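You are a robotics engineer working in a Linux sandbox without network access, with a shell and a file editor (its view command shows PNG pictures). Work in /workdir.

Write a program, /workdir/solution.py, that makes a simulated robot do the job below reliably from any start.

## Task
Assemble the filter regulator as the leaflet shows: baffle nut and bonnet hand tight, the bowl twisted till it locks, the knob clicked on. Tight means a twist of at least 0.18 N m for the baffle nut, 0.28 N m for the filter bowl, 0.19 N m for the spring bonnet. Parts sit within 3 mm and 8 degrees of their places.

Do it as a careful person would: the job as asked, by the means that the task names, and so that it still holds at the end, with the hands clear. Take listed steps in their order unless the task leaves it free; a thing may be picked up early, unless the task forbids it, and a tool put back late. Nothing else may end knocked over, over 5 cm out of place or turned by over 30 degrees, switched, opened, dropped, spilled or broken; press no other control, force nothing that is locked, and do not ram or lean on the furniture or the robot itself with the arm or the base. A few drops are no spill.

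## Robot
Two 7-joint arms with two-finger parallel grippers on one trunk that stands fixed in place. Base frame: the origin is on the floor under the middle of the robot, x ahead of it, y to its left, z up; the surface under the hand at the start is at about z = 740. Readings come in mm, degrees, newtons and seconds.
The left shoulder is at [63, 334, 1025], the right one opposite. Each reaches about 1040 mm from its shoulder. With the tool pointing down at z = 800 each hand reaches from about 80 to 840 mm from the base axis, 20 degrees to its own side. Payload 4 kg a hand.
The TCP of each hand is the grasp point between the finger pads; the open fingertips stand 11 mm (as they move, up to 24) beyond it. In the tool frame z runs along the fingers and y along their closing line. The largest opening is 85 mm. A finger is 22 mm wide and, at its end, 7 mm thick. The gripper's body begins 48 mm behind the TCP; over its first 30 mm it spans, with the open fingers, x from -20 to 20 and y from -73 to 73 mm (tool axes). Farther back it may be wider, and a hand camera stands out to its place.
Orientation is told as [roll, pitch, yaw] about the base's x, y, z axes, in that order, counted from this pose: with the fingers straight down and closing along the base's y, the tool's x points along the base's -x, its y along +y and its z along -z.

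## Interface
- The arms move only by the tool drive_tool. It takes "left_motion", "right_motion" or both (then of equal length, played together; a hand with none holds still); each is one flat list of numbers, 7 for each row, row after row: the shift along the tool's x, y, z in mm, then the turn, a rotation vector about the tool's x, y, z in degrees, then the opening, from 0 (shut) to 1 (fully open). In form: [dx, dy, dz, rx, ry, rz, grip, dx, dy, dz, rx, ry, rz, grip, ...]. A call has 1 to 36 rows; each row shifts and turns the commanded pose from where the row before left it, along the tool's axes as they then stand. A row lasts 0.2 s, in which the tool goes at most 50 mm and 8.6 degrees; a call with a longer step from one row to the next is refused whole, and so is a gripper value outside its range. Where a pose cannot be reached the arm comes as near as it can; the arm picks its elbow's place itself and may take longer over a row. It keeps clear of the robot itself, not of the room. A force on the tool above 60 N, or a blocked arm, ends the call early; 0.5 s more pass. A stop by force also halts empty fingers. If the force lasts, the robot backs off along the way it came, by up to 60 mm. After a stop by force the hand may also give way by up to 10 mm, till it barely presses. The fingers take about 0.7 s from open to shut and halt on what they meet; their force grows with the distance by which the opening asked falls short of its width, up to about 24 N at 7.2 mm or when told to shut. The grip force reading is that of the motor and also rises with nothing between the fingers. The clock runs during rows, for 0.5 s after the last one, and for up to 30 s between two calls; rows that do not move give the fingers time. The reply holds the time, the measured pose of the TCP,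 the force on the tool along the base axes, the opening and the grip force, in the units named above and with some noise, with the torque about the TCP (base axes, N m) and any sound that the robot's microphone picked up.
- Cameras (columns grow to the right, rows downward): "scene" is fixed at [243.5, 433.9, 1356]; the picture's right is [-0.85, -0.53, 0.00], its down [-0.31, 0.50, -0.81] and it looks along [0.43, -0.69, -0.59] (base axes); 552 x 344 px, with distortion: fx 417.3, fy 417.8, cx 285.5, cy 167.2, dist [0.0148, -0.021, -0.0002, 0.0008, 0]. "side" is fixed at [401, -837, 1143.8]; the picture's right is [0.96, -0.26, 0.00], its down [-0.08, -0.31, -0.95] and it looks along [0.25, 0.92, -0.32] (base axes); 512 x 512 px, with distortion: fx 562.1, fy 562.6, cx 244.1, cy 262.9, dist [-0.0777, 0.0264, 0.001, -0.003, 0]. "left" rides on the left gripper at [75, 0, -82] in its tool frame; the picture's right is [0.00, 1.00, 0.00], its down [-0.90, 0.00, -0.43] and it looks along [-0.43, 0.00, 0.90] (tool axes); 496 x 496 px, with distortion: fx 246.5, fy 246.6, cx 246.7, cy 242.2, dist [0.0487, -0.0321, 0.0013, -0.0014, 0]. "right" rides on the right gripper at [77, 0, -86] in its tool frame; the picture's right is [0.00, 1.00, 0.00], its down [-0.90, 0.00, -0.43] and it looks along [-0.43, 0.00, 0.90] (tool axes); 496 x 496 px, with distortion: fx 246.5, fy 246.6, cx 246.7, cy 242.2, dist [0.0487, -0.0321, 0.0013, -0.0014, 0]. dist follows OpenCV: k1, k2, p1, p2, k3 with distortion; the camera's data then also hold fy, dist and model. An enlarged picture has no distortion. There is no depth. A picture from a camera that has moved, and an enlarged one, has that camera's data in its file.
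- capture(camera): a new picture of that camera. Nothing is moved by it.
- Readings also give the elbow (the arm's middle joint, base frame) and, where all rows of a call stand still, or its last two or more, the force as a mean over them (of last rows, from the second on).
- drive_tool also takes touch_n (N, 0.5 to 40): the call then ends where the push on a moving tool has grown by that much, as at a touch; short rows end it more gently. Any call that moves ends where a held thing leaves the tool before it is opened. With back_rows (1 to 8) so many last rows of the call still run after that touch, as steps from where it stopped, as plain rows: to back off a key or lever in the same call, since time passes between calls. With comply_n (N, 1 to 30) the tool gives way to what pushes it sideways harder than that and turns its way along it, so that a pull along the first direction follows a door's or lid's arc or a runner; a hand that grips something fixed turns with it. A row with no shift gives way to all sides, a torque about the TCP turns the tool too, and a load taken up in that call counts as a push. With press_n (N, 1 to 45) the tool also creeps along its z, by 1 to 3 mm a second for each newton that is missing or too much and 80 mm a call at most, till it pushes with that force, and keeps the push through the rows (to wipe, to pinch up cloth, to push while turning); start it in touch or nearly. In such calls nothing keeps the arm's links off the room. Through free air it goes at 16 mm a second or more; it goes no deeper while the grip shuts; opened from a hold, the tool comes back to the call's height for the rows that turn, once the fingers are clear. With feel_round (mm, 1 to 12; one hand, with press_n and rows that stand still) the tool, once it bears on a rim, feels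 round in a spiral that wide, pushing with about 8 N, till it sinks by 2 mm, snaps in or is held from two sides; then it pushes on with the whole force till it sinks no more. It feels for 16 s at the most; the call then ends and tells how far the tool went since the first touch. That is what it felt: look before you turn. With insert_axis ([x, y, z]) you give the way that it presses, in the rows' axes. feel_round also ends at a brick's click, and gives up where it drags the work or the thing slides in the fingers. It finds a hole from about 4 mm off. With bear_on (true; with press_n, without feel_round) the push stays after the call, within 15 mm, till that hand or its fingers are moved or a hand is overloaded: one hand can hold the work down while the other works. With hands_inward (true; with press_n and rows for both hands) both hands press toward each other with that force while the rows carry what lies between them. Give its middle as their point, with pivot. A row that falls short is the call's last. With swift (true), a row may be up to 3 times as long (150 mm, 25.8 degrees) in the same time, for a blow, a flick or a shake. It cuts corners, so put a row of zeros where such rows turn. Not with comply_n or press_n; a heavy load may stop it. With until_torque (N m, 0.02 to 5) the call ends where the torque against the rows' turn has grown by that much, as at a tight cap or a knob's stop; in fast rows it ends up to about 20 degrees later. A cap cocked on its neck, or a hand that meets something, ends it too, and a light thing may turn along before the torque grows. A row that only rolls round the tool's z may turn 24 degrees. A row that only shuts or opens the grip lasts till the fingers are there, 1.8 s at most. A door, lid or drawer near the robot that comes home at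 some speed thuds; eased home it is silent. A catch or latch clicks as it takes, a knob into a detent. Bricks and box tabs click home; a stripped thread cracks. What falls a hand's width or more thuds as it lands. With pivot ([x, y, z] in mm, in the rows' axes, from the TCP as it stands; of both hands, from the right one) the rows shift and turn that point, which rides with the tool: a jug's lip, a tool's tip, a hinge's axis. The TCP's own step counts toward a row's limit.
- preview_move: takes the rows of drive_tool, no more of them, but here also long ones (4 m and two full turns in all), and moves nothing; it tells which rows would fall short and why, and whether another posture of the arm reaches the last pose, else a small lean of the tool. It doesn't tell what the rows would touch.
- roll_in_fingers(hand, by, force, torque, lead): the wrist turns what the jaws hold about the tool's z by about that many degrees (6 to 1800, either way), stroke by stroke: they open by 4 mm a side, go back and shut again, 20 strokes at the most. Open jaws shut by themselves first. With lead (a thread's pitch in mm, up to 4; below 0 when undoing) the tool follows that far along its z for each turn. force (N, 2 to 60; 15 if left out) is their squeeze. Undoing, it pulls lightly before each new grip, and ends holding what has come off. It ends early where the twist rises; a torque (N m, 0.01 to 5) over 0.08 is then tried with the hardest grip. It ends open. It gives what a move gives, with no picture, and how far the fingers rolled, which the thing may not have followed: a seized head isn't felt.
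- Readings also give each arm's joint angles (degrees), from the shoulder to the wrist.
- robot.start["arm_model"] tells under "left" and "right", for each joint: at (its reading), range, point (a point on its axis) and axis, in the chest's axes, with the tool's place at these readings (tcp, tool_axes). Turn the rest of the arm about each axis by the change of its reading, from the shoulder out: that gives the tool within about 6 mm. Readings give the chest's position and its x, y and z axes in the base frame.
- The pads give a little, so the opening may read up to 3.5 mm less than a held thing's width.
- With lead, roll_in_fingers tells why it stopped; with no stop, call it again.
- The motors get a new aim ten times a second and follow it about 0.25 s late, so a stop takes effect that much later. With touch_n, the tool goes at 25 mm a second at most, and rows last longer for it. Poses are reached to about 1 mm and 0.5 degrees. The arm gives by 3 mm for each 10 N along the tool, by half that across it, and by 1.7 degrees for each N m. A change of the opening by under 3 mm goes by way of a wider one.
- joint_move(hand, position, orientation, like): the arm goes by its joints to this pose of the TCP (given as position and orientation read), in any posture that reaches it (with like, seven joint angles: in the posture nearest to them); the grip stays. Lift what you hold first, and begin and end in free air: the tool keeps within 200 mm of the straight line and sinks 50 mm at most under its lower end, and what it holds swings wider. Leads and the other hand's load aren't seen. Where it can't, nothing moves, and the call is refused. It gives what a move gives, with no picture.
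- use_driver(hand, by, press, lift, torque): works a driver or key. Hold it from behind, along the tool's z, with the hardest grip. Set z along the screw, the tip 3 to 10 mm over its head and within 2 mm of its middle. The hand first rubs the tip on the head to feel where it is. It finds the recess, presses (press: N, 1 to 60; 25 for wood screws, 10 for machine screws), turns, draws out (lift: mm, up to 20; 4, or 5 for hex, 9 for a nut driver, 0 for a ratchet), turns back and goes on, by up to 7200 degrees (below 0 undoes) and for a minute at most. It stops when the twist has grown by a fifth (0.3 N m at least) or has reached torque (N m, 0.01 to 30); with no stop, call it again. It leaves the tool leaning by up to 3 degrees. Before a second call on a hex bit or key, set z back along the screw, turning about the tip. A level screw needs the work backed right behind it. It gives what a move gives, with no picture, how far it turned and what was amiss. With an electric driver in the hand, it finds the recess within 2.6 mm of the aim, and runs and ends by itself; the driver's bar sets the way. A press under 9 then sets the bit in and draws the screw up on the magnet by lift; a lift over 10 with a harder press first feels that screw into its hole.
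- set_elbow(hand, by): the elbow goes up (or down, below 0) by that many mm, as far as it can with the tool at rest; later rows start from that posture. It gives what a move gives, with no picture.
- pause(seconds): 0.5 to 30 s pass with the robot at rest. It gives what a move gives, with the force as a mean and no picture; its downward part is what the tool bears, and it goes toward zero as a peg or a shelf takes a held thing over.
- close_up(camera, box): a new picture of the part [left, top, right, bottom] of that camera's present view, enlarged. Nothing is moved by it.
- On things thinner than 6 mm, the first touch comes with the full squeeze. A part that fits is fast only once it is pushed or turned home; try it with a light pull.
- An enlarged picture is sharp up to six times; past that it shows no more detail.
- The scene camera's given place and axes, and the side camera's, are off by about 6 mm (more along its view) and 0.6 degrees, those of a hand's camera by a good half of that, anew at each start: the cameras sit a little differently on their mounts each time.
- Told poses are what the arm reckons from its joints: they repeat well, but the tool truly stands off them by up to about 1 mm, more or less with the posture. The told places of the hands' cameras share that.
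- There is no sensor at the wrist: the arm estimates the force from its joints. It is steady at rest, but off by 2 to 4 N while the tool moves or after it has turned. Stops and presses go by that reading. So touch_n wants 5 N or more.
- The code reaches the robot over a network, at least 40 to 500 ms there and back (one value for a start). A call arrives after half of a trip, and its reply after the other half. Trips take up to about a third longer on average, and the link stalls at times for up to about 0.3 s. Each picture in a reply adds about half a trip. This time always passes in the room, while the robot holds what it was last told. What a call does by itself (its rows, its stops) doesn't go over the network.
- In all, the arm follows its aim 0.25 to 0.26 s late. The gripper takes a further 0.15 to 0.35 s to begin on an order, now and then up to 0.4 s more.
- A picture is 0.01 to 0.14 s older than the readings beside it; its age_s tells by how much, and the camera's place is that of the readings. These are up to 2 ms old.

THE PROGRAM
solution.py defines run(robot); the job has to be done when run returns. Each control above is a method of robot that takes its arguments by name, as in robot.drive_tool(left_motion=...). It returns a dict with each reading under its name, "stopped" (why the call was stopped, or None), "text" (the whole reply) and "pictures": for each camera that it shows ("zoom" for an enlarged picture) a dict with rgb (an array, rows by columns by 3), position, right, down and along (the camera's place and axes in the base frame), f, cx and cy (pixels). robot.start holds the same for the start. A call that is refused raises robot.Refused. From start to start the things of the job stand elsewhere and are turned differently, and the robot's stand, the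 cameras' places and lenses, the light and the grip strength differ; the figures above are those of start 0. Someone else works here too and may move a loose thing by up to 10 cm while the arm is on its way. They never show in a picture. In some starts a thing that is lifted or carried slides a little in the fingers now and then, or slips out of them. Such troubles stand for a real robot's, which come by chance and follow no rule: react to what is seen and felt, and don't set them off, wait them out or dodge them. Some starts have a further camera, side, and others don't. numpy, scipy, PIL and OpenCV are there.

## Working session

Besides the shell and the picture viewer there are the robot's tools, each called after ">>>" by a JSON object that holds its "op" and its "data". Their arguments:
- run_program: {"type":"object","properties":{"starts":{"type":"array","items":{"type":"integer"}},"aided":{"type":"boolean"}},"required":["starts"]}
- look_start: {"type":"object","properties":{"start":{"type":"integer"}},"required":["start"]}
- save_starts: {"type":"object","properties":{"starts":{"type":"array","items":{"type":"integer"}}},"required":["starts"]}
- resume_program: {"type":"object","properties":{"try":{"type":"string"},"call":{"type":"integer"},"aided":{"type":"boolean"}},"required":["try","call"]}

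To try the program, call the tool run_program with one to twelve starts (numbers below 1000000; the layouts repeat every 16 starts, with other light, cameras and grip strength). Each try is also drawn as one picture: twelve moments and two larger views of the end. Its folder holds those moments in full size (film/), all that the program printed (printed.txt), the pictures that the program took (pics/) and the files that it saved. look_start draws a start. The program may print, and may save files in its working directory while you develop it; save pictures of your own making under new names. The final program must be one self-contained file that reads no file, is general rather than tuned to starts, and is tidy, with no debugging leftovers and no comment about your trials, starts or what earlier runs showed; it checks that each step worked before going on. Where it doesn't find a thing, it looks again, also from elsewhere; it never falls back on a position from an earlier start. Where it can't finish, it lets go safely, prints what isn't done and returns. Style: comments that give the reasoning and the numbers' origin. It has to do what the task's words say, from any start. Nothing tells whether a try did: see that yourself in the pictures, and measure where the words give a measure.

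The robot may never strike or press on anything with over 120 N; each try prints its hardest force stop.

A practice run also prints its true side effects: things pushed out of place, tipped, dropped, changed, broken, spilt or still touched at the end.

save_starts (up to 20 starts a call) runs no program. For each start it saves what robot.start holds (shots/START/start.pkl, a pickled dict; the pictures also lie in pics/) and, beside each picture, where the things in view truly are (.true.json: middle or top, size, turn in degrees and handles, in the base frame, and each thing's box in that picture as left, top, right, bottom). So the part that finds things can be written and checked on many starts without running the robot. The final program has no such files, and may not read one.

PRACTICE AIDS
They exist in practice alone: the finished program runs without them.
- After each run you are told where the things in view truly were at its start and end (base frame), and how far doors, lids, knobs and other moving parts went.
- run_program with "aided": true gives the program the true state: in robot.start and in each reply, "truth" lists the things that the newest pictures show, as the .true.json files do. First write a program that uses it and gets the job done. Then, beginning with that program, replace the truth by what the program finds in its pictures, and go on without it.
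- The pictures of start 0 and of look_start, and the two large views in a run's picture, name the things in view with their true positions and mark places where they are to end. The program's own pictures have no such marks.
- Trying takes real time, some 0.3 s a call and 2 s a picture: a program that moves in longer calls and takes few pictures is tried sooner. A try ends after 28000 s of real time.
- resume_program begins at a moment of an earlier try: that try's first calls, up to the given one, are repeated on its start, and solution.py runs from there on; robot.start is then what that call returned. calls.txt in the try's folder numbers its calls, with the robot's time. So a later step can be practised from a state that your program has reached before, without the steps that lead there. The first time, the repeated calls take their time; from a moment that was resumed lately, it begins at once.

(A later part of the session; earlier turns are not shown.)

>>> {"op": "run_program", "data": {"starts": [0,3], "aided": true}}

```text
start 0: the program ran to its end; ended at 1554 s after 732 calls; force stops 0; side effects: none; picture: runs/015_start0/film.png
truly, at the start (base frame, mm): regulator head middle [708.0, -194.0, 783.0], turned 72.0 degrees; swirl ring middle [558.0, -44.0, 746.0], turned -140.0 degrees; filter element middle [725.0, 16.0, 756.0], turned -125.0 degrees; valve poppet middle [644.0, -79.0, 749.0], turned 94.0 degrees; diaphragm middle [602.0, -181.0, 748.0], turned -178.0 degrees; range spring middle [502.0, -199.0, 756.0], turned -37.0 degrees; baffle nut middle [603.0, 73.0, 745.0], turned -170.0 degrees; filter bowl middle [518.0, 106.0, 781.0], turned -92.0 degrees; spring bonnet middle [713.0, -334.0, 765.0], turned -100.0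 degrees; setting knob middle [589.0, -251.0, 751.0], turned 164.0 degrees; switching valve middle [545.0, -598.0, 773.0], turned -90.0 degrees; switching valve middle [633.0, -598.0, 773.0], turned -90.0 degrees; coil spring middle [538.0, 250.0, 747.0], turned 120.0 degrees; switching valve middle [545.0, -662.0, 773.0], turned -90.0 degrees; switching valve middle [633.0, -662.0, 773.0], turned -90.0 degrees; cylinder cap middle [614.0, 216.0, 744.0], turned -55.0 degrees
truly, at the end (base frame, mm): regulator head middle [651.0, 28.0, 783.0], turned -98.0 degrees; swirl ring middle [656.0, 67.0, 782.0], turned -142.0 degrees; filter element middle [657.0, 67.0, 801.0], turned -123.0 degrees; valve poppet middle [645.0, -12.0, 767.0], turned -159.0 degrees; diaphragm middle [646.0, -12.0, 784.0], turned -146.0 degrees; range spring middle [646.0, -11.0, 796.0], turned -2.0 degrees; baffle nut middle [657.0, 67.0, 822.0], turned -175.0 degrees; filter bowl middle [657.0, 67.0, 817.0], turned -180.0 degrees; spring bonnet middle [646.0, -12.0, 802.0], turned 83.0 degrees; setting knob middle [646.0, -12.0, 827.0], turned 166.0 degrees; coil spring middle [542.0, 400.0, 747.0], turned -90.0 degrees; thin piston middle [542.0, 460.0, 750.0], turned -90.0 degrees; coil spring middle [538.0, 350.0, 747.0], turned -20.0 degrees; coil spring middle [542.0, 300.0, 747.0], turned 50.0 degrees; switching valve middle [545.0, -598.0, 773.0], turned -90.0 degrees; coil spring middle [538.0, 250.0, 747.0], turned 120.0 degrees
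The baffle nut is tight: 0.30 N m measured, 0.18 asked.
The filter bowl is tight: 0.42 N m measured, 0.28 asked.
The spring bonnet is tight: 0.27 N m measured, 0.19 asked.
Looking again: the right hand fell short of its aim.
Looking again: the setting knob is not where it was.
Looking again: the setting knob is not where it was.
Looking again: the setting knob is not where it was.
Looking again: the setting knob is not where it was.
Looking again: the setting knob is not where it was.
Looking again: the setting knob is not where it was.
Looking again: the setting knob is not where it was.
Looking again: the setting knob is not where it was.
Looking again: the setting knob is not where it was.
Looking again: the setting knob is not where it was.
Looking again: the setting knob is not where it was.
Looking again: the setting knob is not where it was.
Looking again: the setting knob is not where it was.
Looking again: the setting knob is not where it was.
Not done: setting knob.

start 3: the program ran to its end; ended at 1184 s after 679 calls; force stops 0; side effects: none; picture: runs/015_start3/film.png
truly, at the start (base frame, mm): regulator head middle [687.0, -7.0, 783.0], turned -64.0 degrees; swirl ring middle [579.0, 71.0, 746.0], turned 40.0 degrees; filter element middle [586.0, -47.0, 756.0], turned 31.0 degrees; valve poppet middle [527.0, -79.0, 749.0], turned -175.0 degrees; diaphragm middle [668.0, 130.0, 748.0], turned 103.0 degrees; range spring middle [779.0, -262.0, 756.0], turned 159.0 degrees; baffle nut middle [792.0, -104.0, 745.0], turned -121.0 degrees; filter bowl middle [650.0, 246.0, 781.0], turned 172.0 degrees; spring bonnet middle [568.0, -178.0, 765.0], turned -63.0 degrees; setting knob middle [654.0, -228.0, 751.0], turned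 -111.0 degrees; coil spring middle [588.0, 350.0, 747.0], turned 120.0 degrees
truly, at the end (base frame, mm): regulator head middle [631.0, -11.0, 783.0], turned -88.0 degrees; swirl ring middle [630.0, 29.0, 782.0], turned 36.0 degrees; filter element middle [629.0, 29.0, 801.0], turned 33.0 degrees; valve poppet middle [633.0, -51.0, 767.0], turned -136.0 degrees; diaphragm middle [632.0, -50.0, 784.0], turned 145.0 degrees; range spring middle [631.0, -50.0, 796.0], turned -159.0 degrees; baffle nut middle [630.0, 29.0, 822.0], turned -134.0 degrees; filter bowl middle [630.0, 29.0, 817.0], turned 83.0 degrees; spring bonnet middle [632.0, -51.0, 802.0], turned 118.0 degrees; setting knob middle [632.0, -51.0, 827.0], turned -110.0 degrees; coil spring middle [588.0, 450.0, 747.0], turned -20.0 degrees; switching valve middle [595.0, -498.0, 773.0], turned -90.0 degrees; coil spring middle [592.0, 400.0, 747.0], turned 50.0 degrees; coil spring middle [588.0, 350.0, 747.0], turned 120.0 degrees; coil spring middle [592.0, 500.0, 747.0], turned -90.0 degrees; switching valve middle [595.0, -562.0, 773.0], turned -90.0 degrees
The baffle nut is tight: 0.30 N m measured, 0.18 asked.
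The filter bowl is tight: 0.69 N m measured, 0.28 asked.
The spring bonnet is tight: 0.47 N m measured, 0.19 asked.
Looking again: the right hand fell short of its aim.
Looking again: the setting knob is not where it was.
Looking again: the setting knob is not where it was.
Looking again: the setting knob is not where it was.
Looking again: the setting knob is not where it was.
Looking again: the setting knob is not where it was.
Looking again: the setting knob is not where it was.
Looking again: the setting knob is not where it was.
Looking again: the setting knob is not where it was.
Looking again: the right hand fell short of its aim.
While backing off, the right hand fell short of its aim.
Looking again: the right hand fell short of its aim.
While backing off, the right hand fell short of its aim.
Looking again: the right hand fell short of its aim.
While backing off, the right hand fell short of its aim.
Looking again: the right hand fell short of its aim.
While backing off, the right hand fell short of its aim.
Looking again: the right hand fell short of its aim.
While backing off, the right hand fell short of its aim.
Looking again: the right hand fell short of its aim.
While backing off, the right hand fell short of its aim.
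Not done: setting knob.
```

```bash
cd /workdir; cat > lg.sh <<'E'
#!/bin/bash
# log without the survey's routine confirmations
cut -c1-${W:-200} runs/$1/calls.log
E
chmod +x lg.sh; grep -n "set on\|shift\|MISHAP\|level\|twist\|foot at\|fingers" runs/015_start0/calls.log | cut -c1-200 | head -50; n=$(grep -n "set on setting knob" runs/015_start0/calls.log | head -1 | cut -d: -f1); sed -n "$n,+45p" runs/015_start0/calls.log | cut -c1-260
```

```text
3:   # fingers left [8.06, 0.78, -10.14] [0.01, -0.0, -0.11] 0.99
4:   # fingers right [-4.98, 0.39, 1.93] [0.0, 0.0, -0.27] 0.97
21:   # shift filter element left lean 8 gap 8.0
46:   # shift head right lean 8 gap 8.0
77:   # level left [-0.19, -0.46, -0.0] 740.36
80:   # level left [0.05, 0.39, 0.0] 740.61
86:   # level right [-0.15, 0.12, 0.0] 741.39
89:   # level right [-0.01, 0.04, 0.0] 741.22
90:   # set on swirl ring left gap 8.0
109:   # foot at 42.04 
127:   # set on filter element left gap 8.0
152:   # foot at 44.8 
169:   # set on baffle nut left gap 8.0
188:   # foot at 82.17 
220:191 398.2 roll_in_fingers hand: left by: 720 lead: 1.0 torque: 0.252 force: 20 [665.2 69.2 833.4] yaw 100.0 F [-2.7 1.5 -0.7] T 0.0 w 50.9 fingers rolled: 720.0 strokes: 6
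221:192 459.8 roll_in_fingers hand: left by: 720 lead: 1.0 torque: 0.252 force: 20 [665.4 69.0 833.3] yaw 100.0 F [-0.7 1.7 -2.0] T -0.01 w 49.9 fingers rolled: 720.0 strokes: 6
222:193 516.8 roll_in_fingers hand: left by: 720 lead: 1.0 torque: 0.252 force: 20 [665.6 69.2 832.5] yaw 176.8 F [0.3 0.3 -1.5] T 0.06 w 49.2 stopped: the twist at the wrist rose to the torque asked 
229:   # twist 0.3
247:   # set on filter bowl left gap 8.0
272:   # foot at 37.1 
330:   # twist 0.42
347:   # set on valve poppet right gap 8.0
373:   # foot at 32.1 
386:   # foot at 29.49 
400:   # set on diaphragm right gap 8.0
421:   # foot at 36.14 
434:   # set on range spring right gap 8.0
455:   # foot at 39.25 
467:   # set on spring bonnet right gap 8.0
492:   # foot at 41.1 
519:433 1027.8 roll_in_fingers hand: right by: 720 lead: 2.0 torque: 0.26599999999999996 force: 20 [651.6 -11.1 823.2] yaw 162.8 F [5.5 -3.0 1.8] T -0.77 w 43.9 stopped: the twist at the wrist rose to
536:   # twist 0.23
553:   # twist 0.0
570:   # twist 0.27
583:   # set on setting knob right gap 8.0
605:   # foot at 76.34 
608:   # MISHAP the right hand fell short of its aim
616:   # set on setting knob right gap 7.98
620:   # MISHAP the setting knob is not where it was
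636:   # shift setting knob left lean 8 gap -12.05
640:   # MISHAP the setting knob is not where it was
649:   # set on setting knob right gap 8.0
653:   # MISHAP the setting knob is not where it was
662:   # set on setting knob right gap 8.0
666:   # MISHAP the setting knob is not where it was
682:   # shift setting knob left lean 8 gap -12.05
686:   # MISHAP the setting knob is not where it was
695:   # set on setting knob right gap 8.0
699:   # MISHAP the setting knob is not where it was
713:   # shift setting knob left lean 8 gap -11.81
   # set on setting knob right gap 8.0
494 1139.3  left: 11 [439.7 419.6 1020.2] yaw -0.1 F [-2.6 1.0 -2.1] T -0.1 w 85.2 
495 1142.9  right: 9 [588.2 -251.0 801.1] yaw -0.3 F [0.0 1.0 -1.7] T 0.05 w 44.4 
   # fit 170 setting knob [588.9, -251.0, -0.1] d [0.6, 0.2, -0.0] q 0.92 | true-fit [0.1, -0.0, 0.1]
497 1145.1  right: 2 [588.3 -251.1 801.4] yaw -0.3 F [-0.3 0.6 -1.9] T 0.05 w 44.4 
498 1147.6  right: 8 touch_n: 8 [587.8 -251.1 769.8] yaw -0.3 F [-0.2 2.5 2.8] T 0.09 w 44.4 
499 1149.3  right: 2 [587.9 -251.1 770.2] yaw -0.3 F [-0.4 2.3 2.3] T 0.03 w 32.4 
500 1150.8  right: 3 [588.5 -251.0 781.9] yaw -0.3 F [0.2 0.6 0.8] T -0.16 w 32.4 
501 1156.1  right: 22 [650.8 -11.3 866.9] yaw -0.3 F [1.7 1.4 1.6] T -0.08 w 32.4 
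   # fit 171 setting knob [651.4, -11.4, 96.9] d [-0.4, -0.1, 0.2] q 0.7 | true-fit [-0.4, 0.4, 0.1]
   # fit 172 head [657.4, 28.2, 0.0] d [0.1, -0.5, -0.0] yaw -99.9 q 0.6 | true-fit [-0.4, 0.8, -0.0] -100.0
   # error [-0.78, 0.15, -4.8]
503 1158.7  right: 2 [649.7 -11.0 862.7] yaw -0.3 F [1.1 1.9 2.6] T -0.05 w 32.4 
   # error [0.27, -0.15, -2.1]
504 1160.0  right: 2 [649.2 -11.2 860.0] yaw -0.3 F [-0.4 2.6 2.9] T 0.0 w 32.4 
   # error [0.82, 0.05, -0.9]
505 1161.3  right: 2 [650.6 -11.3 859.1] yaw -0.3 F [-1.2 -0.7 1.9] T 0.03 w 32.4 
   # error [-0.58, 0.16, -9.0]
506 1163.2  right: 5 touch_n: 6 [650.3 -11.1 849.9] yaw -0.3 F [1.5 1.1 -0.2] T -0.07 w 32.4 
   # error [-0.29, -0.04, -6.8]
507 1165.3  right: 6 touch_n: 6 [649.9 -11.0 846.5] yaw -0.3 F [-2.0 0.4 4.3] T 0.0 w 32.4 heard: snap
508 1168.2  right: 10 press_n: 14 [649.9 -11.0 846.4] yaw -0.3 F [-3.3 -1.4 13.6] T 0.0 w 32.4 
   # foot at 76.34 
509 1170.6  right: 2 [649.9 -11.0 846.4] yaw -0.3 F [1.3 1.5 -0.5] T 0.05 w 40.3 
510 1172.5  right: 5 [650.1 -11.2 867.5] yaw -0.3 F [0.5 0.3 -0.7] T -0.06 w 40.3 
   # MISHAP the right hand fell short of its aim
511 1174.2  right: 4 [649.4 -10.9 901.1] yaw -0.3 F [-0.8 1.5 0.6] T -0.01 w 40.3 
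512 1177.5  right: 9 [631.2 -169.7 1031.5] yaw 0.3 F [0.2 0.8 1.9] T -0.04 w 85.2 
513 1180.7  left: 11 [630.1 170.1 1030.3] yaw -0.1 F [-2.5 0.3 -0.2] T -0.2 w 85.2 
   # fit 173 head [657.1, 28.6, 0.0] d [-0.3, 0.4, 0.0] yaw -99.9 q 0.53 | true-fit [0.9, 0.4, -0.0] -100.0
   # fit 174 setting knob [682.4, -57.4, -0.0] d [-2.1, 11.6, -0.0] q 0.22 | true-fit [-31.4, 46.4, 76.0]
   # fit 175 setting knob [651.4, -54.4, 0.0] d [11.9, 11.6, 0.0] q 0.03 | true-fit [-0.4, 43.4, 76.0]
   # site [657.12, 28.56, 740.04] -99.85 []
   # set on setting knob right gap 7.98
519 1188.1  left: 11 [440.1 419.8 1020.6] yaw -0.1 F [-1.2 3.5 -2.3] T -0.13 w 85.2 
520 1191.9  right: 11 [682.1 -57.4 801.2] yaw -39.6 F [1.2 0.1 1.3] T -0.22 w 44.4 
   # fit 176 setting knob [677.0, -63.1, 0.0] d [-5.4, -5.7, 0.0] q 0.0 | true-fit [-26.0, 52.1, 76.0]
   # MISHAP the setting knob is not where it was
522 1194.4  right: 2 [682.0 -57.3 801.3] yaw -40.1 F [2.1 -0.4 0.8] T -0.24 w 52.3 
523 1197.0  right: 8 [682.1 -57.5 901.0] yaw -40.1 F [1.8 1.8 -1.2] T -0.32 w 52.3 
524 1200.2  right: 9 [630.4 -170.1 1031.2] yaw 0.2 F [-0.2 1.8 -0.6] T 0.02 w 85.2 
525 1203.3  left: 11 [629.3 170.0 1031.8] yaw -0.1 F [-2.4 0.6 -1.3] T -0.18 w 85.2 
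   # fit 177 head [657.1, 28.6, 0.0] d [0.0, -0.0, -0.0] yaw -99.9 q 0.53 | true-fit [0.9, 0.4, -0.0] -100.0
   # fit 178 setting knob [683.2, -59.4, 0.0] d [-1.3, 9.6, 0.0] q 0.19 | true-fit [-32.2, 48.4, 76.0]
   # fit 179 setting knob [651.7, -54.8, -0.0] d [12.2, 11.2, -0.0] q 0.04 | true-fit [-0.7, 43.8, 76.0]
531 1209.8  left: 7 [540.0 259.9 1031.2] yaw -0.1 F [-1.7 3.2 -2.0] T -0.22 w 85.2 
```

View /workdir/runs/015_start0/film.png

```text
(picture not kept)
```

```bash
cd /workdir && sed -n '1,330p' runs/015_start0/calls.log | grep -v "fit .* d \[.*0.0\].* q 0\.[4-9].*true-fit" | cut -c1-150 | sed 's/  */ /g' | sed -n '1,215p'
```

```text
1 3.0 left: 11 [629.9 170.0 1030.6] yaw 0.1 F [-0.3 -1.2 0.2] T -0.06 w 85.2 
2 5.5 right: 8 [629.3 -169.9 1030.2] yaw 0.0 F [2.0 1.8 0.1] T -0.06 w 85.2 
 # fingers left [8.06, 0.78, -10.14] [0.01, -0.0, -0.11] 0.99
 # fingers right [-4.98, 0.39, 1.93] [0.0, 0.0, -0.27] 0.97
 # fit 2 head [709.5, -194.2, 0.0] d [1.0, -0.7, 0.0] yaw -107.9 q 0.35 | true-fit [-1.5, 0.2, -0.0] 72.0
 # fit 6 filter bowl [517.8, 105.9, -0.0] d [-0.2, -0.6, -0.0] q 0.33 | true-fit [0.2, 0.1, 0.0]
 # fit 7 filter bowl [622.5, 362.7, -0.0] d [8.5, 11.7, -0.0] q 0.02 | true-fit [-104.5, -256.7, 0.0]
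 # fit 8 filter bowl [776.8, -15.3, 0.0] d [9.8, 10.2, 0.0] q 0.04 | true-fit [-258.8, 121.3, -0.0]
 # fit 9 filter bowl [511.6, 52.7, -0.0] d [-6.4, 12.2, -0.0] q 0.01 | true-fit [6.4, 53.3, 0.0]
 # fit 10 filter bowl [702.7, -68.9, 0.0] d [10.7, -2.9, 0.0] q 0.03 | true-fit [-184.7, 174.9, -0.0]
 # site [660.0, 30.0, 740.0] -100.0 ['filter element']
 # shift filter element left lean 8 gap 8.0
25 28.6 right: 11 [439.6 -420.8 1019.6] yaw -0.1 F [1.8 1.3 0.3] T -0.03 w 85.2 
26 32.3 left: 11 [725.3 16.8 812.3] yaw -0.1 F [-0.4 -1.0 -0.5] T 0.01 w 37.7 
28 34.4 left: 2 [725.8 16.0 812.4] yaw -0.1 F [0.6 -0.3 -0.4] T 0.0 w 37.7 
29 36.9 left: 8 touch_n: 8 [726.3 15.7 777.3] yaw -0.1 F [0.4 -1.6 1.5] T 0.09 w 37.7 
30 38.7 left: 2 [726.1 15.7 777.0] yaw -0.1 F [-0.6 -0.7 1.5] T 0.09 w 25.9 
31 40.2 left: 3 [725.9 15.4 789.0] yaw -0.1 F [-0.2 0.5 -0.3] T -0.05 w 25.9 
32 44.2 left: 15 [555.9 24.9 789.0] yaw -0.1 F [-0.6 0.0 -0.6] T -0.03 w 25.9 
33 46.9 left: 9 touch_n: 6 [555.9 25.3 777.1] yaw -0.1 F [-1.3 0.2 0.9] T 0.16 w 25.9 
34 48.7 left: 2 [556.1 25.4 775.3] yaw -0.1 F [1.2 1.1 -0.8] T 0.07 w 37.9 
35 50.2 left: 3 [556.7 25.5 805.9] yaw -0.1 F [0.4 1.3 -0.8] T -0.08 w 37.9 
36 53.3 left: 11 [629.9 170.3 1030.4] yaw 0.0 F [0.0 -0.1 1.7] T 0.02 w 85.2 
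37 56.5 right: 11 [630.6 -169.8 1029.9] yaw -0.1 F [1.3 0.9 0.9] T -0.09 w 85.2 
 # fit 26 valve poppet [644.6, -79.1, -0.0] d [1.3, -0.5, 0.0] q 0.38 | true-fit [-0.6, 0.1, 0.0]
 # site [660.0, 30.0, 740.0] -100.0 []
 # shift head right lean 8 gap 8.0
50 68.6 left: 11 [441.3 420.0 1019.9] yaw 0.0 F [0.8 0.5 1.5] T 0.05 w 85.2 
51 73.8 right: 18 [709.1 -196.1 862.5] yaw -107.9 F [7.3 -3.2 2.8] T -0.72 w 67.9 
53 76.1 right: 2 [708.8 -195.1 863.2] yaw -107.8 F [6.9 -2.7 2.0] T -0.61 w 67.9 
54 81.0 right: 20 touch_n: 8 [708.9 -195.5 771.3] yaw -107.8 F [0.7 -0.7 0.4] T -0.14 w 67.9 
55 83.5 right: 2 [709.1 -195.0 772.0] yaw -107.9 F [-2.7 -1.1 2.0] T -0.11 w 55.9 
56 85.1 right: 3 [709.4 -195.2 782.7] yaw -107.8 F [-1.0 0.2 -6.7] T -0.19 w 55.9 
57 91.5 right: 27 [660.1 31.2 783.9] yaw 80.3 F [-2.7 0.9 -6.1] T -0.11 w 55.9 
58 94.0 right: 8 touch_n: 6 [660.1 31.6 771.9] yaw 80.3 F [2.0 -1.1 -0.9] T 0.06 w 55.9 
59 96.6 right: 2 [659.1 30.6 772.2] yaw 80.3 F [0.2 0.2 0.1] T -0.11 w 67.7 
60 98.9 right: 7 [660.2 30.7 857.5] yaw 80.3 F [1.7 0.4 0.5] T 0.03 w 67.7 
61 107.0 right: 36 [633.7 -148.9 1016.3] yaw -28.9 F [0.1 1.4 -2.7] T 0.3 w 85.2 
62 109.2 right: 6 [630.5 -170.0 1029.5] yaw 0.1 F [-1.9 2.7 -0.9] T 0.33 w 85.2 
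63 112.3 left: 11 [630.5 169.9 1029.9] yaw 0.0 F [0.9 1.2 0.1] T 0.02 w 85.2 
 # site [658.01, 30.74, 739.99] -99.6 []
76 124.2 right: 11 [440.7 -420.1 1019.7] yaw 0.1 F [-3.0 2.2 -2.1] T 0.51 w 85.2 
77 126.2 left: 5 [654.1 33.1 989.9] yaw 0.0 F [-0.7 0.1 0.5] T 0.07 w 85.2 
79 128.6 left: 4 [653.6 33.8 879.2] yaw 0.0 F [0.0 -1.0 0.8] T 0.06 w 85.2 
 # fit 38 head [657.0, 30.5, 0.7] d [-1.0, -0.2, 0.7] yaw -100.7 q 0.54 | true-fit [2.0, -0.5, -0.7] -100.0
 # fit 39 head [657.9, 30.1, 0.4] d [-0.1, -0.6, 0.4] yaw -99.6 q 0.79 | true-fit [1.1, -0.1, -0.4] -100.0
 # level left [-0.19, -0.46, -0.0] 740.36
 # fit 40 head [658.6, 29.8, 0.9] d [0.7, -0.3, 0.5] yaw -100.7 q 0.56 | true-fit [0.4, 0.2, -0.9] -100.0
 # fit 41 head [657.9, 29.9, 0.6] d [-0.0, -0.3, 0.3] yaw -100.6 q 0.52 | true-fit [1.1, 0.1, -0.6] -100.0
 # level left [0.05, 0.39, 0.0] 740.61
81 134.3 left: 15 [440.6 419.6 1020.9] yaw -0.1 F [1.3 0.9 -0.1] T 0.07 w 85.2 
82 138.6 right: 13 [623.0 9.1 989.8] yaw 0.1 F [-0.8 1.7 -0.4] T 0.38 w 85.2 
84 141.8 right: 4 [623.5 10.8 880.0] yaw 0.1 F [-1.0 1.4 -2.4] T 0.47 w 85.2 
 # fit 42 head [659.1, 30.1, 1.1] d [1.1, -0.7, 1.1] yaw -99.7 q 0.8 | true-fit [-0.1, -0.1, -1.1] -100.0
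 # fit 43 head [658.9, 29.8, 1.4] d [0.9, -1.0, 1.4] yaw -99.8 q 0.74 | true-fit [0.1, 0.2, -1.4] -100.0
 # level right [-0.15, 0.12, 0.0] 741.39
 # fit 44 head [658.7, 29.5, 0.9] d [-0.2, -0.3, -0.4] yaw -99.7 q 0.8 | true-fit [0.3, 0.5, -0.9] -100.0
 # fit 45 head [658.6, 29.5, 1.2] d [-0.3, -0.3, -0.2] yaw -99.8 q 0.72 | true-fit [0.4, 0.5, -1.2] -100.0
 # level right [-0.01, 0.04, 0.0] 741.22
 # set on swirl ring left gap 8.0
86 147.7 right: 16 [441.1 -420.3 1021.1] yaw 0.1 F [-0.8 1.7 -2.7] T 0.41 w 85.2 
87 152.8 left: 18 [558.2 -43.1 792.0] yaw -0.1 F [-0.5 -1.1 -1.6] T 0.02 w 49.2 
89 155.1 left: 2 [557.5 -43.6 792.5] yaw -0.1 F [-0.2 0.1 -1.3] T 0.03 w 49.2 
90 157.4 left: 7 touch_n: 8 [557.9 -43.8 766.5] yaw -0.1 F [0.5 0.5 1.8] T 0.16 w 49.2 
91 159.6 left: 2 [558.0 -43.7 766.4] yaw -0.1 F [-0.1 0.1 2.0] T 0.14 w 36.7 
92 161.1 left: 3 [557.4 -43.9 778.6] yaw -0.1 F [2.1 -0.4 1.6] T 0.0 w 36.7 
93 165.4 left: 16 [665.1 70.6 863.1] yaw -0.1 F [0.0 -0.1 1.3] T 0.06 w 36.7 
 # fit 47 swirl ring [664.9, 70.3, 96.8] d [0.2, -0.1, -0.4] q 0.79 | true-fit [0.1, -0.3, 0.2]
 # error [-0.16, -1.18, -4.27]
95 167.7 left: 2 [665.4 69.6 859.4] yaw -0.1 F [-0.1 0.5 2.0] T 0.04 w 36.7 
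 # error [-0.41, -0.18, -2.07]
96 169.0 left: 2 [665.4 69.4 857.1] yaw -0.1 F [-1.5 0.0 2.3] T 0.09 w 36.7 
 # error [-0.41, 0.02, -1.27]
97 170.3 left: 2 [665.2 69.6 856.2] yaw -0.1 F [-1.1 -0.2 3.4] T 0.1 w 36.7 
 # error [-0.22, -0.18, -45.87]
98 174.6 left: 17 touch_n: 6 [664.5 69.7 808.9] yaw -0.1 F [2.0 0.8 -2.0] T -0.01 w 36.7 
 # foot at 42.04 
99 176.4 left: 2 [664.7 69.6 809.3] yaw -0.1 F [2.1 1.7 -2.6] T -0.03 w 44.9 
100 178.1 left: 4 [664.3 69.2 834.7] yaw -0.1 F [0.0 1.2 -1.7] T -0.06 w 44.9 
101 180.1 left: 2 [664.4 69.4 834.4] yaw -0.1 F [1.0 1.2 -1.7] T -0.06 w 58.8 
 # fit 49 head [658.1, 30.0, -0.1] d [0.0, 0.1, -0.1] yaw -99.6 q 0.78 | true-fit [0.9, -0.0, 0.1] -100.0
103 183.8 left: 9 [629.9 169.9 1030.8] yaw -0.1 F [2.3 -0.1 -1.9] T -0.02 w 84.7 
104 187.1 right: 11 [630.1 -169.2 1031.1] yaw 0.1 F [-3.8 1.2 -0.5] T 0.33 w 85.2 
 # site [658.27, 30.04, 739.88] -99.54 []
 # set on filter element left gap 8.0
116 198.4 right: 11 [440.5 -419.8 1022.3] yaw 0.1 F [-1.2 1.8 -1.0] T 0.39 w 85.2 
117 202.3 left: 11 [555.7 25.1 811.8] yaw -0.1 F [0.7 -0.7 -1.5] T -0.09 w 37.2 
119 204.5 left: 2 [555.7 24.8 811.8] yaw -0.1 F [1.0 0.1 -1.3] T -0.09 w 37.2 
120 207.2 left: 9 touch_n: 8 [555.4 24.6 775.9] yaw -0.1 F [-0.2 -0.6 -0.3] T 0.02 w 37.2 
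121 208.9 left: 2 [555.5 24.7 776.0] yaw -0.1 F [-0.2 0.0 0.7] T 0.04 w 25.9 
122 210.4 left: 3 [555.3 24.8 788.7] yaw -0.1 F [-1.3 -0.8 -1.8] T -0.01 w 25.9 
123 213.9 left: 13 [665.9 69.7 872.5] yaw -0.1 F [-0.7 -0.2 -1.9] T 0.1 w 25.9 
 # error [-0.64, -0.28, -5.65]
125 216.4 left: 2 [665.6 69.6 866.9] yaw -0.1 F [0.4 -0.5 -1.5] T 0.06 w 25.9 
 # error [-0.36, -0.18, -35.05]
126 219.2 left: 9 touch_n: 6 [665.1 69.6 831.4] yaw -0.1 F [-0.8 -1.8 -0.8] T 0.02 w 25.9 
 # error [0.18, -0.08, -1.51]
128 221.6 left: 2 [665.2 69.4 830.2] yaw -0.1 F [-1.0 -1.5 0.8] T 0.02 w 25.9 
 # error [0.08, 0.12, -1.81]
129 223.0 left: 2 [665.3 69.2 828.9] yaw -0.1 F [-1.9 -1.0 -0.1] T 0.01 w 25.9 
 # error [-0.02, 0.32, -2.01]
130 224.3 left: 2 [665.1 70.1 826.2] yaw -0.1 F [-1.7 0.5 0.4] T -0.06 w 25.9 
 # error [0.17, -0.58, -8.81]
131 226.6 left: 7 touch_n: 6 [665.3 69.7 820.8] yaw -0.1 F [-1.5 0.3 4.3] T -0.04 w 25.9 
 # foot at 44.8 
132 229.2 left: 2 [665.3 69.7 820.8] yaw -0.1 F [-0.2 -0.1 0.3] T -0.05 w 34.1 
133 231.2 left: 5 [665.5 68.9 853.1] yaw -0.1 F [0.2 -1.3 -0.6] T 0.0 w 34.1 
134 232.9 left: 2 [665.6 69.1 852.9] yaw -0.1 F [0.3 -0.9 -1.2] T -0.03 w 48.0 
136 236.6 left: 9 [629.5 170.1 1029.3] yaw -0.1 F [0.4 -0.4 0.3] T 0.02 w 84.7 
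137 240.5 right: 11 [629.6 -169.9 1031.4] yaw 0.1 F [-4.1 1.8 0.4] T 0.52 w 85.2 
 # fit 69 filter bowl [517.9, 105.4, -0.0] d [0.0, 0.5, 0.0] q 0.33 | true-fit [0.1, 0.6, 0.0]
 # site [658.07, 29.99, 739.89] -99.55 []
 # set on baffle nut left gap 8.0
148 251.1 right: 11 [440.5 -421.9 1021.0] yaw 0.1 F [-2.7 2.1 -1.7] T 0.54 w 85.2 
149 254.6 left: 10 [603.2 73.2 786.7] yaw -10.0 F [-0.2 -0.8 1.0] T 0.04 w 44.9 
151 256.8 left: 2 [603.1 73.3 787.8] yaw -10.1 F [-0.9 -1.7 1.1] T 0.04 w 44.9 
152 259.0 left: 6 touch_n: 8 [602.8 73.3 765.1] yaw -10.1 F [0.6 1.2 0.7] T -0.05 w 44.9 
153 260.9 left: 2 [602.9 73.2 765.6] yaw -10.1 F [-0.9 2.1 0.8] T -0.09 w 34.3 
154 262.5 left: 3 [602.6 73.3 777.4] yaw -10.1 F [1.0 1.2 -2.2] T -0.18 w 34.3 
155 265.9 left: 12 [665.1 69.6 862.0] yaw 0.1 F [2.1 -0.2 -1.3] T -0.02 w 34.3 
 # fit 76 baffle nut [665.3, 69.2, 96.1] d [0.1, -0.1, -0.6] tilt [1.5, 0.1] q 0.68 | true-fit [-0.3, -0.2, 0.9]
 # error [-0.2, -0.21, -3.88]
157 268.3 left: 2 [665.0 69.6 858.5] yaw 0.1 F [1.4 1.2 0.3] T -0.05 w 34.3 
 # error [-0.1, -0.21, -1.88]
158 269.6 left: 2 [665.0 69.4 856.2] yaw 0.1 F [0.9 1.2 -1.2] T -0.02 w 34.3 
 # error [-0.1, -0.01, -1.08]
159 271.0 left: 2 [664.8 69.5 855.5] yaw 0.1 F [1.7 1.5 -0.3] T -0.02 w 34.3 
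 # error [0.09, -0.11, -10.38]
160 273.5 left: 8 touch_n: 6 [664.9 69.0 848.4] yaw 0.1 F [-2.2 0.4 2.9] T -0.02 w 34.3 
 # foot at 82.17 
161 275.6 left: 2 [664.9 69.0 848.4] yaw 0.1 F [-0.2 -1.1 -0.8] T 0.02 w 42.5 
162 277.4 left: 4 [664.7 69.4 868.2] yaw 0.1 F [-0.4 -1.7 -0.9] T -0.11 w 42.5 
163 279.0 left: 2 [664.6 69.2 868.3] yaw 0.1 F [-0.5 -2.4 -0.5] T -0.07 w 55.7 
165 282.5 left: 8 [629.5 170.3 1030.3] yaw 0.1 F [-1.6 -2.3 0.2] T 0.0 w 85.2 
166 285.6 right: 11 [629.6 -170.2 1031.4] yaw 0.1 F [-1.1 0.3 -2.2] T 0.5 w 85.2 
 # fit 86 valve poppet [643.5, -80.1, 0.0] d [0.1, -0.1, 0.0] q 0.37 | true-fit [0.5, 1.1, -0.0]
 # site [658.3, 29.45, 739.88] -99.62 []
176 295.4 left: 11 [440.7 419.7 1020.5] yaw 0.1 F [-0.4 0.0 0.1] T -0.07 w 85.2 
177 300.5 right: 20 [638.1 -82.8 816.5] yaw -99.7 F [0.6 -0.1 0.6] T -0.04 w 80.4 
179 302.8 right: 2 [640.8 -75.6 810.0] yaw -99.7 F [0.8 -0.9 2.7] T 0.07 w 80.4 
180 306.4 right: 14 touch_n: 10 [648.2 -33.6 767.7] yaw -99.8 F [0.9 0.0 -1.4] T 0.02 w 80.4 
181 308.9 right: 2 [648.4 -33.7 767.8] yaw -99.7 F [1.1 -0.6 -1.8] T 0.06 w 55.9 
182 316.5 left: 30 [666.6 69.1 863.8] yaw -160.1 F [2.5 -5.1 3.0] T 0.11 w 55.2 
184 319.5 left: 2 [663.3 69.4 864.0] yaw -160.2 F [4.0 -5.8 3.6] T 0.12 w 45.1 
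185 321.4 left: 5 touch_n: 8 [663.2 69.5 844.4] yaw -160.2 F [0.0 0.3 0.2] T 0.02 w 45.1 
186 323.3 left: 2 [663.2 69.0 844.9] yaw -160.2 F [2.8 -0.2 -0.4] T 0.04 w 32.9 
187 325.3 left: 5 press_n: 6 [663.2 69.0 844.9] yaw -160.1 F [-0.6 1.9 6.2] T 0.03 w 32.9 
188 331.8 left: 22 press_n: 6 until_torque: 0.27 [666.8 69.5 844.3] yaw 0.5 F [-1.6 4.5 6.2] T -0.14 w 32.9 
189 333.9 left: 2 [666.8 69.5 844.3] yaw 0.5 F [-5.3 5.1 -4.6] T -0.15 w 41.3 
190 336.6 left: 7 [663.4 68.9 835.3] yaw 100.0 F [-1.0 2.1 -2.1] T 0.07 w 41.3 
191 398.2 roll_in_fingers hand: left by: 720 lead: 1.0 torque: 0.252 force: 20 [665.2 69.2 833.4] yaw 100.0 F [-2.7 1.5 -0.7] T 0.0 w 50.9 fingers rol
192 459.8 roll_in_fingers hand: left by: 720 lead: 1.0 torque: 0.252 force: 20 [665.4 69.0 833.3] yaw 100.0 F [-0.7 1.7 -2.0] T -0.01 w 49.9 fingers r
193 516.8 roll_in_fingers hand: left by: 720 lead: 1.0 torque: 0.252 force: 20 [665.6 69.2 832.5] yaw 176.8 F [0.3 0.3 -1.5] T 0.06 w 49.2 stopped: th
194 518.8 left: 5 [666.1 69.3 832.9] yaw -160.3 F [-1.2 0.3 0.1] T 0.08 w 48.7 
195 520.5 left: 4 [665.7 68.4 832.8] yaw -169.9 F [-0.7 2.7 0.0] T 0.06 w 49.2 
196 522.5 left: 2 [665.9 69.2 833.0] yaw -170.0 F [-1.4 3.3 -0.6] T 0.01 w 33.1 
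197 524.0 left: 3 [666.0 68.9 833.0] yaw -173.8 F [-0.8 1.8 -1.0] T 0.18 w 32.9 
198 525.5 left: 3 [666.1 69.0 833.0] yaw -177.6 F [-1.4 1.1 -0.9] T 0.36 w 32.9 
199 527.2 left: 2 [666.2 69.0 833.0] yaw -178.2 F [-1.8 1.3 -0.7] T 0.02 w 40.8 
 # twist 0.3
200 529.0 left: 4 [665.8 68.8 860.8] yaw -178.2 F [-1.8 2.2 -1.1] T -0.05 w 40.8 
202 531.9 left: 4 [665.8 68.9 900.5] yaw -178.2 F [-1.3 0.3 -0.4] T 0.0 w 40.8 
203 533.5 right: 2 [648.2 -33.8 767.7] yaw -99.9 F [0.9 0.9 -1.4] T 0.03 w 76.1 
204 535.9 right: 6 [640.9 -75.5 810.5] yaw -99.9 F [0.3 0.6 -0.7] T 0.04 w 76.1 
205 538.4 right: 8 [641.1 -75.6 901.4] yaw -99.9 F [1.3 0.1 -2.3] T 0.04 w 76.1 
206 545.5 left: 28 [630.3 170.2 1030.8] yaw -0.2 F [-3.4 4.4 -5.3] T -0.13 w 85.2 
207 550.5 right: 18 [630.4 -169.8 1030.8] yaw -0.1 F [-4.3 3.2 -4.4] T 0.48 w 84.7 
 # site [658.33, 29.6, 739.89] -99.79 []
 # set on filter bowl left gap 8.0
217 560.0 right: 11 [440.2 -420.9 1021.2] yaw 0.0 F [-4.1 2.2 -4.2] T 0.46 w 84.7 
218 563.4 left: 9 [517.5 105.2 858.9] yaw -0.2 F [-5.2 4.7 -4.0] T -0.19 w 58.3 
220 565.6 left: 2 [518.4 106.2 859.1] yaw -0.2 F [-4.2 5.0 -3.2] T -0.2 w 58.3 
221 569.5 left: 15 touch_n: 8 [518.0 106.1 790.2] yaw -0.2 F [0.5 1.2 -0.6] T 0.15 w 58.3 
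222 571.8 left: 2 [518.2 106.1 790.5] yaw -0.2 F [-0.3 0.7 -1.1] T 0.11 w 45.6 
223 573.4 left: 3 [518.7 106.5 802.1] yaw -0.2 F [-0.2 -0.7 -1.5] T -0.04 w 45.6 
224 577.8 left: 17 [664.3 68.3 887.9] yaw -0.2 F [-0.5 0.1 -1.8] T 0.02 w 45.6 
 # fit 100 filter bowl [664.9, 67.9, 97.3] d [-0.1, -0.2, -0.3] q 0.53 | true-fit [-0.9, 0.1, 0.7]
 # error [0.21, 0.78, -6.15]
226 580.1 left: 2 [664.4 69.2 881.9] yaw -0.1 F [0.7 -0.6 -1.8] T 0.03 w 45.6 
 # error [0.08, -0.1, -39.85]
227 582.9 left: 9 touch_n: 6 [664.8 69.3 841.7] yaw -0.2 F [-0.9 0.9 -0.3] T 0.05 w 45.6 
 # fit 102 filter bowl [665.4, 68.9, 51.5] d [-0.3, -0.0, 0.2] q 0.59 | true-fit [-0.4, 0.1, -0.5]
 # error [0.2, -0.37, -1.82]
229 585.3 left: 2 [665.0 69.2 840.4] yaw -0.2 F [0.7 1.1 -1.0] T 0.06 w 45.6 
 # error [-0.0, -0.27, -2.02]
230 586.6 left: 2 [664.9 69.4 837.9] yaw -0.2 F [0.7 1.7 -0.5] T 0.03 w 45.6 
 # error [0.1, -0.46, -1.02]
231 587.9 left: 2 [665.7 68.4 836.8] yaw -0.2 F [0.6 0.7 0.1] T 0.03 w 45.6 
 # error [-0.71, 0.54, -12.22]
232 590.8 left: 10 touch_n: 6 [665.5 68.4 827.8] yaw -0.2 F [-1.3 1.3 4.4] T 0.09 w 45.6 
 # foot at 37.1 
233 593.1 left: 2 [665.5 68.4 827.8] yaw -0.2 F [-1.2 0.0 0.7] T 0.1 w 53.5 
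234 595.6 left: 8 [664.6 68.1 894.1] yaw -0.2 F [-1.8 -0.9 -0.5] T -0.05 w 53.5 
235 597.4 left: 2 [664.7 68.2 894.0] yaw -0.1 F [-1.9 -1.1 -0.6] T -0.06 w 67.7 
237 601.1 left: 8 [630.0 170.4 1028.8] yaw -0.2 F [-0.4 0.0 0.0] T 0.02 w 85.2 
238 604.2 right: 11 [629.5 -170.1 1031.2] yaw 0.0 F [-3.2 3.0 -3.3] T 0.56 w 84.7 
 # fit 111 valve poppet [643.4, -80.1, 0.0] d [-0.0, -0.0, 0.0] q 0.39 | true-fit [0.6, 1.1, -0.0]
 # site [658.25, 28.65, 739.86] -99.83 []
247 613.2 left: 11 [438.9 419.8 1019.3] yaw -0.1 F [-1.3 0.0 1.2] T -0.01 w 85.2 
248 618.4 right: 20 [637.9 -83.1 816.9] yaw -99.5 F [0.0 0.5 -0.5] T -0.04 w 79.9 
250 620.7 right: 2 [640.7 -75.4 809.4] yaw -100.0 F [-0.7 -0.3 -1.4] T -0.26 w 79.9 
251 624.5 right: 14 touch_n: 10 [648.3 -33.7 766.8] yaw -100.0 F [-0.1 -0.2 0.7] T 0.08 w 79.9 
252 627.0 right: 2 [648.3 -33.8 767.0] yaw -100.0 F [0.0 0.5 1.6] T 0.25 w 55.9 
253 634.2 left: 30 [667.0 68.9 889.4] yaw -160.1 F [2.6 -3.1 4.0] T 0.22 w 68.4 
255 636.8 left: 2 [663.9 69.0 889.3] yaw -160.1 F [3.9 -4.4 3.9] T 0.11 w 58.3 
256 640.6 left: 14 touch_n: 8 [663.8 68.8 827.0] yaw -160.1 F [-1.4 -1.0 0.4] T -0.02 w 58.3 
257 642.8 left: 2 [664.0 68.2 827.6] yaw -159.8 F [0.4 -2.7 0.8] T -0.04 w 45.6 
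258 644.7 left: 5 press_n: 6 [664.0 68.2 827.6] yaw -159.8 F [-1.0 -1.1 7.2] T -0.05 w 45.6 
259 646.9 left: 2 [664.0 68.2 827.6] yaw -159.7 F [-2.2 1.0 -0.2] T -0.08 w 53.5 
260 648.3 left: 2 [663.6 69.1 823.0] yaw -159.7 F [-1.7 -0.4 1.6] T 0.0 w 53.5 
261 650.0 left: 4 [663.8 69.3 823.5] yaw -170.0 F [-0.3 -0.7 0.2] T -0.04 w 53.5 
262 652.3 left: 2 [664.0 68.5 823.9] yaw -170.0 F [0.8 -1.3 1.7] T -0.05 w 45.6 
263 654.0 left: 4 press_n: 6 [664.0 68.6 823.8] yaw -177.9 F [-2.0 0.2 6.5] T 0.03 w 45.6 
264 655.7 left: 4 press_n: 6 [664.1 68.7 823.7] yaw 174.1 F [-2.8 0.2 6.8] T 0.07 w 45.6 
265 657.4 left: 4 press_n: 6 [664.1 68.9 823.6] yaw 166.0 F [-2.5 -0.8 6.0] T 0.04 w 45.6 
```

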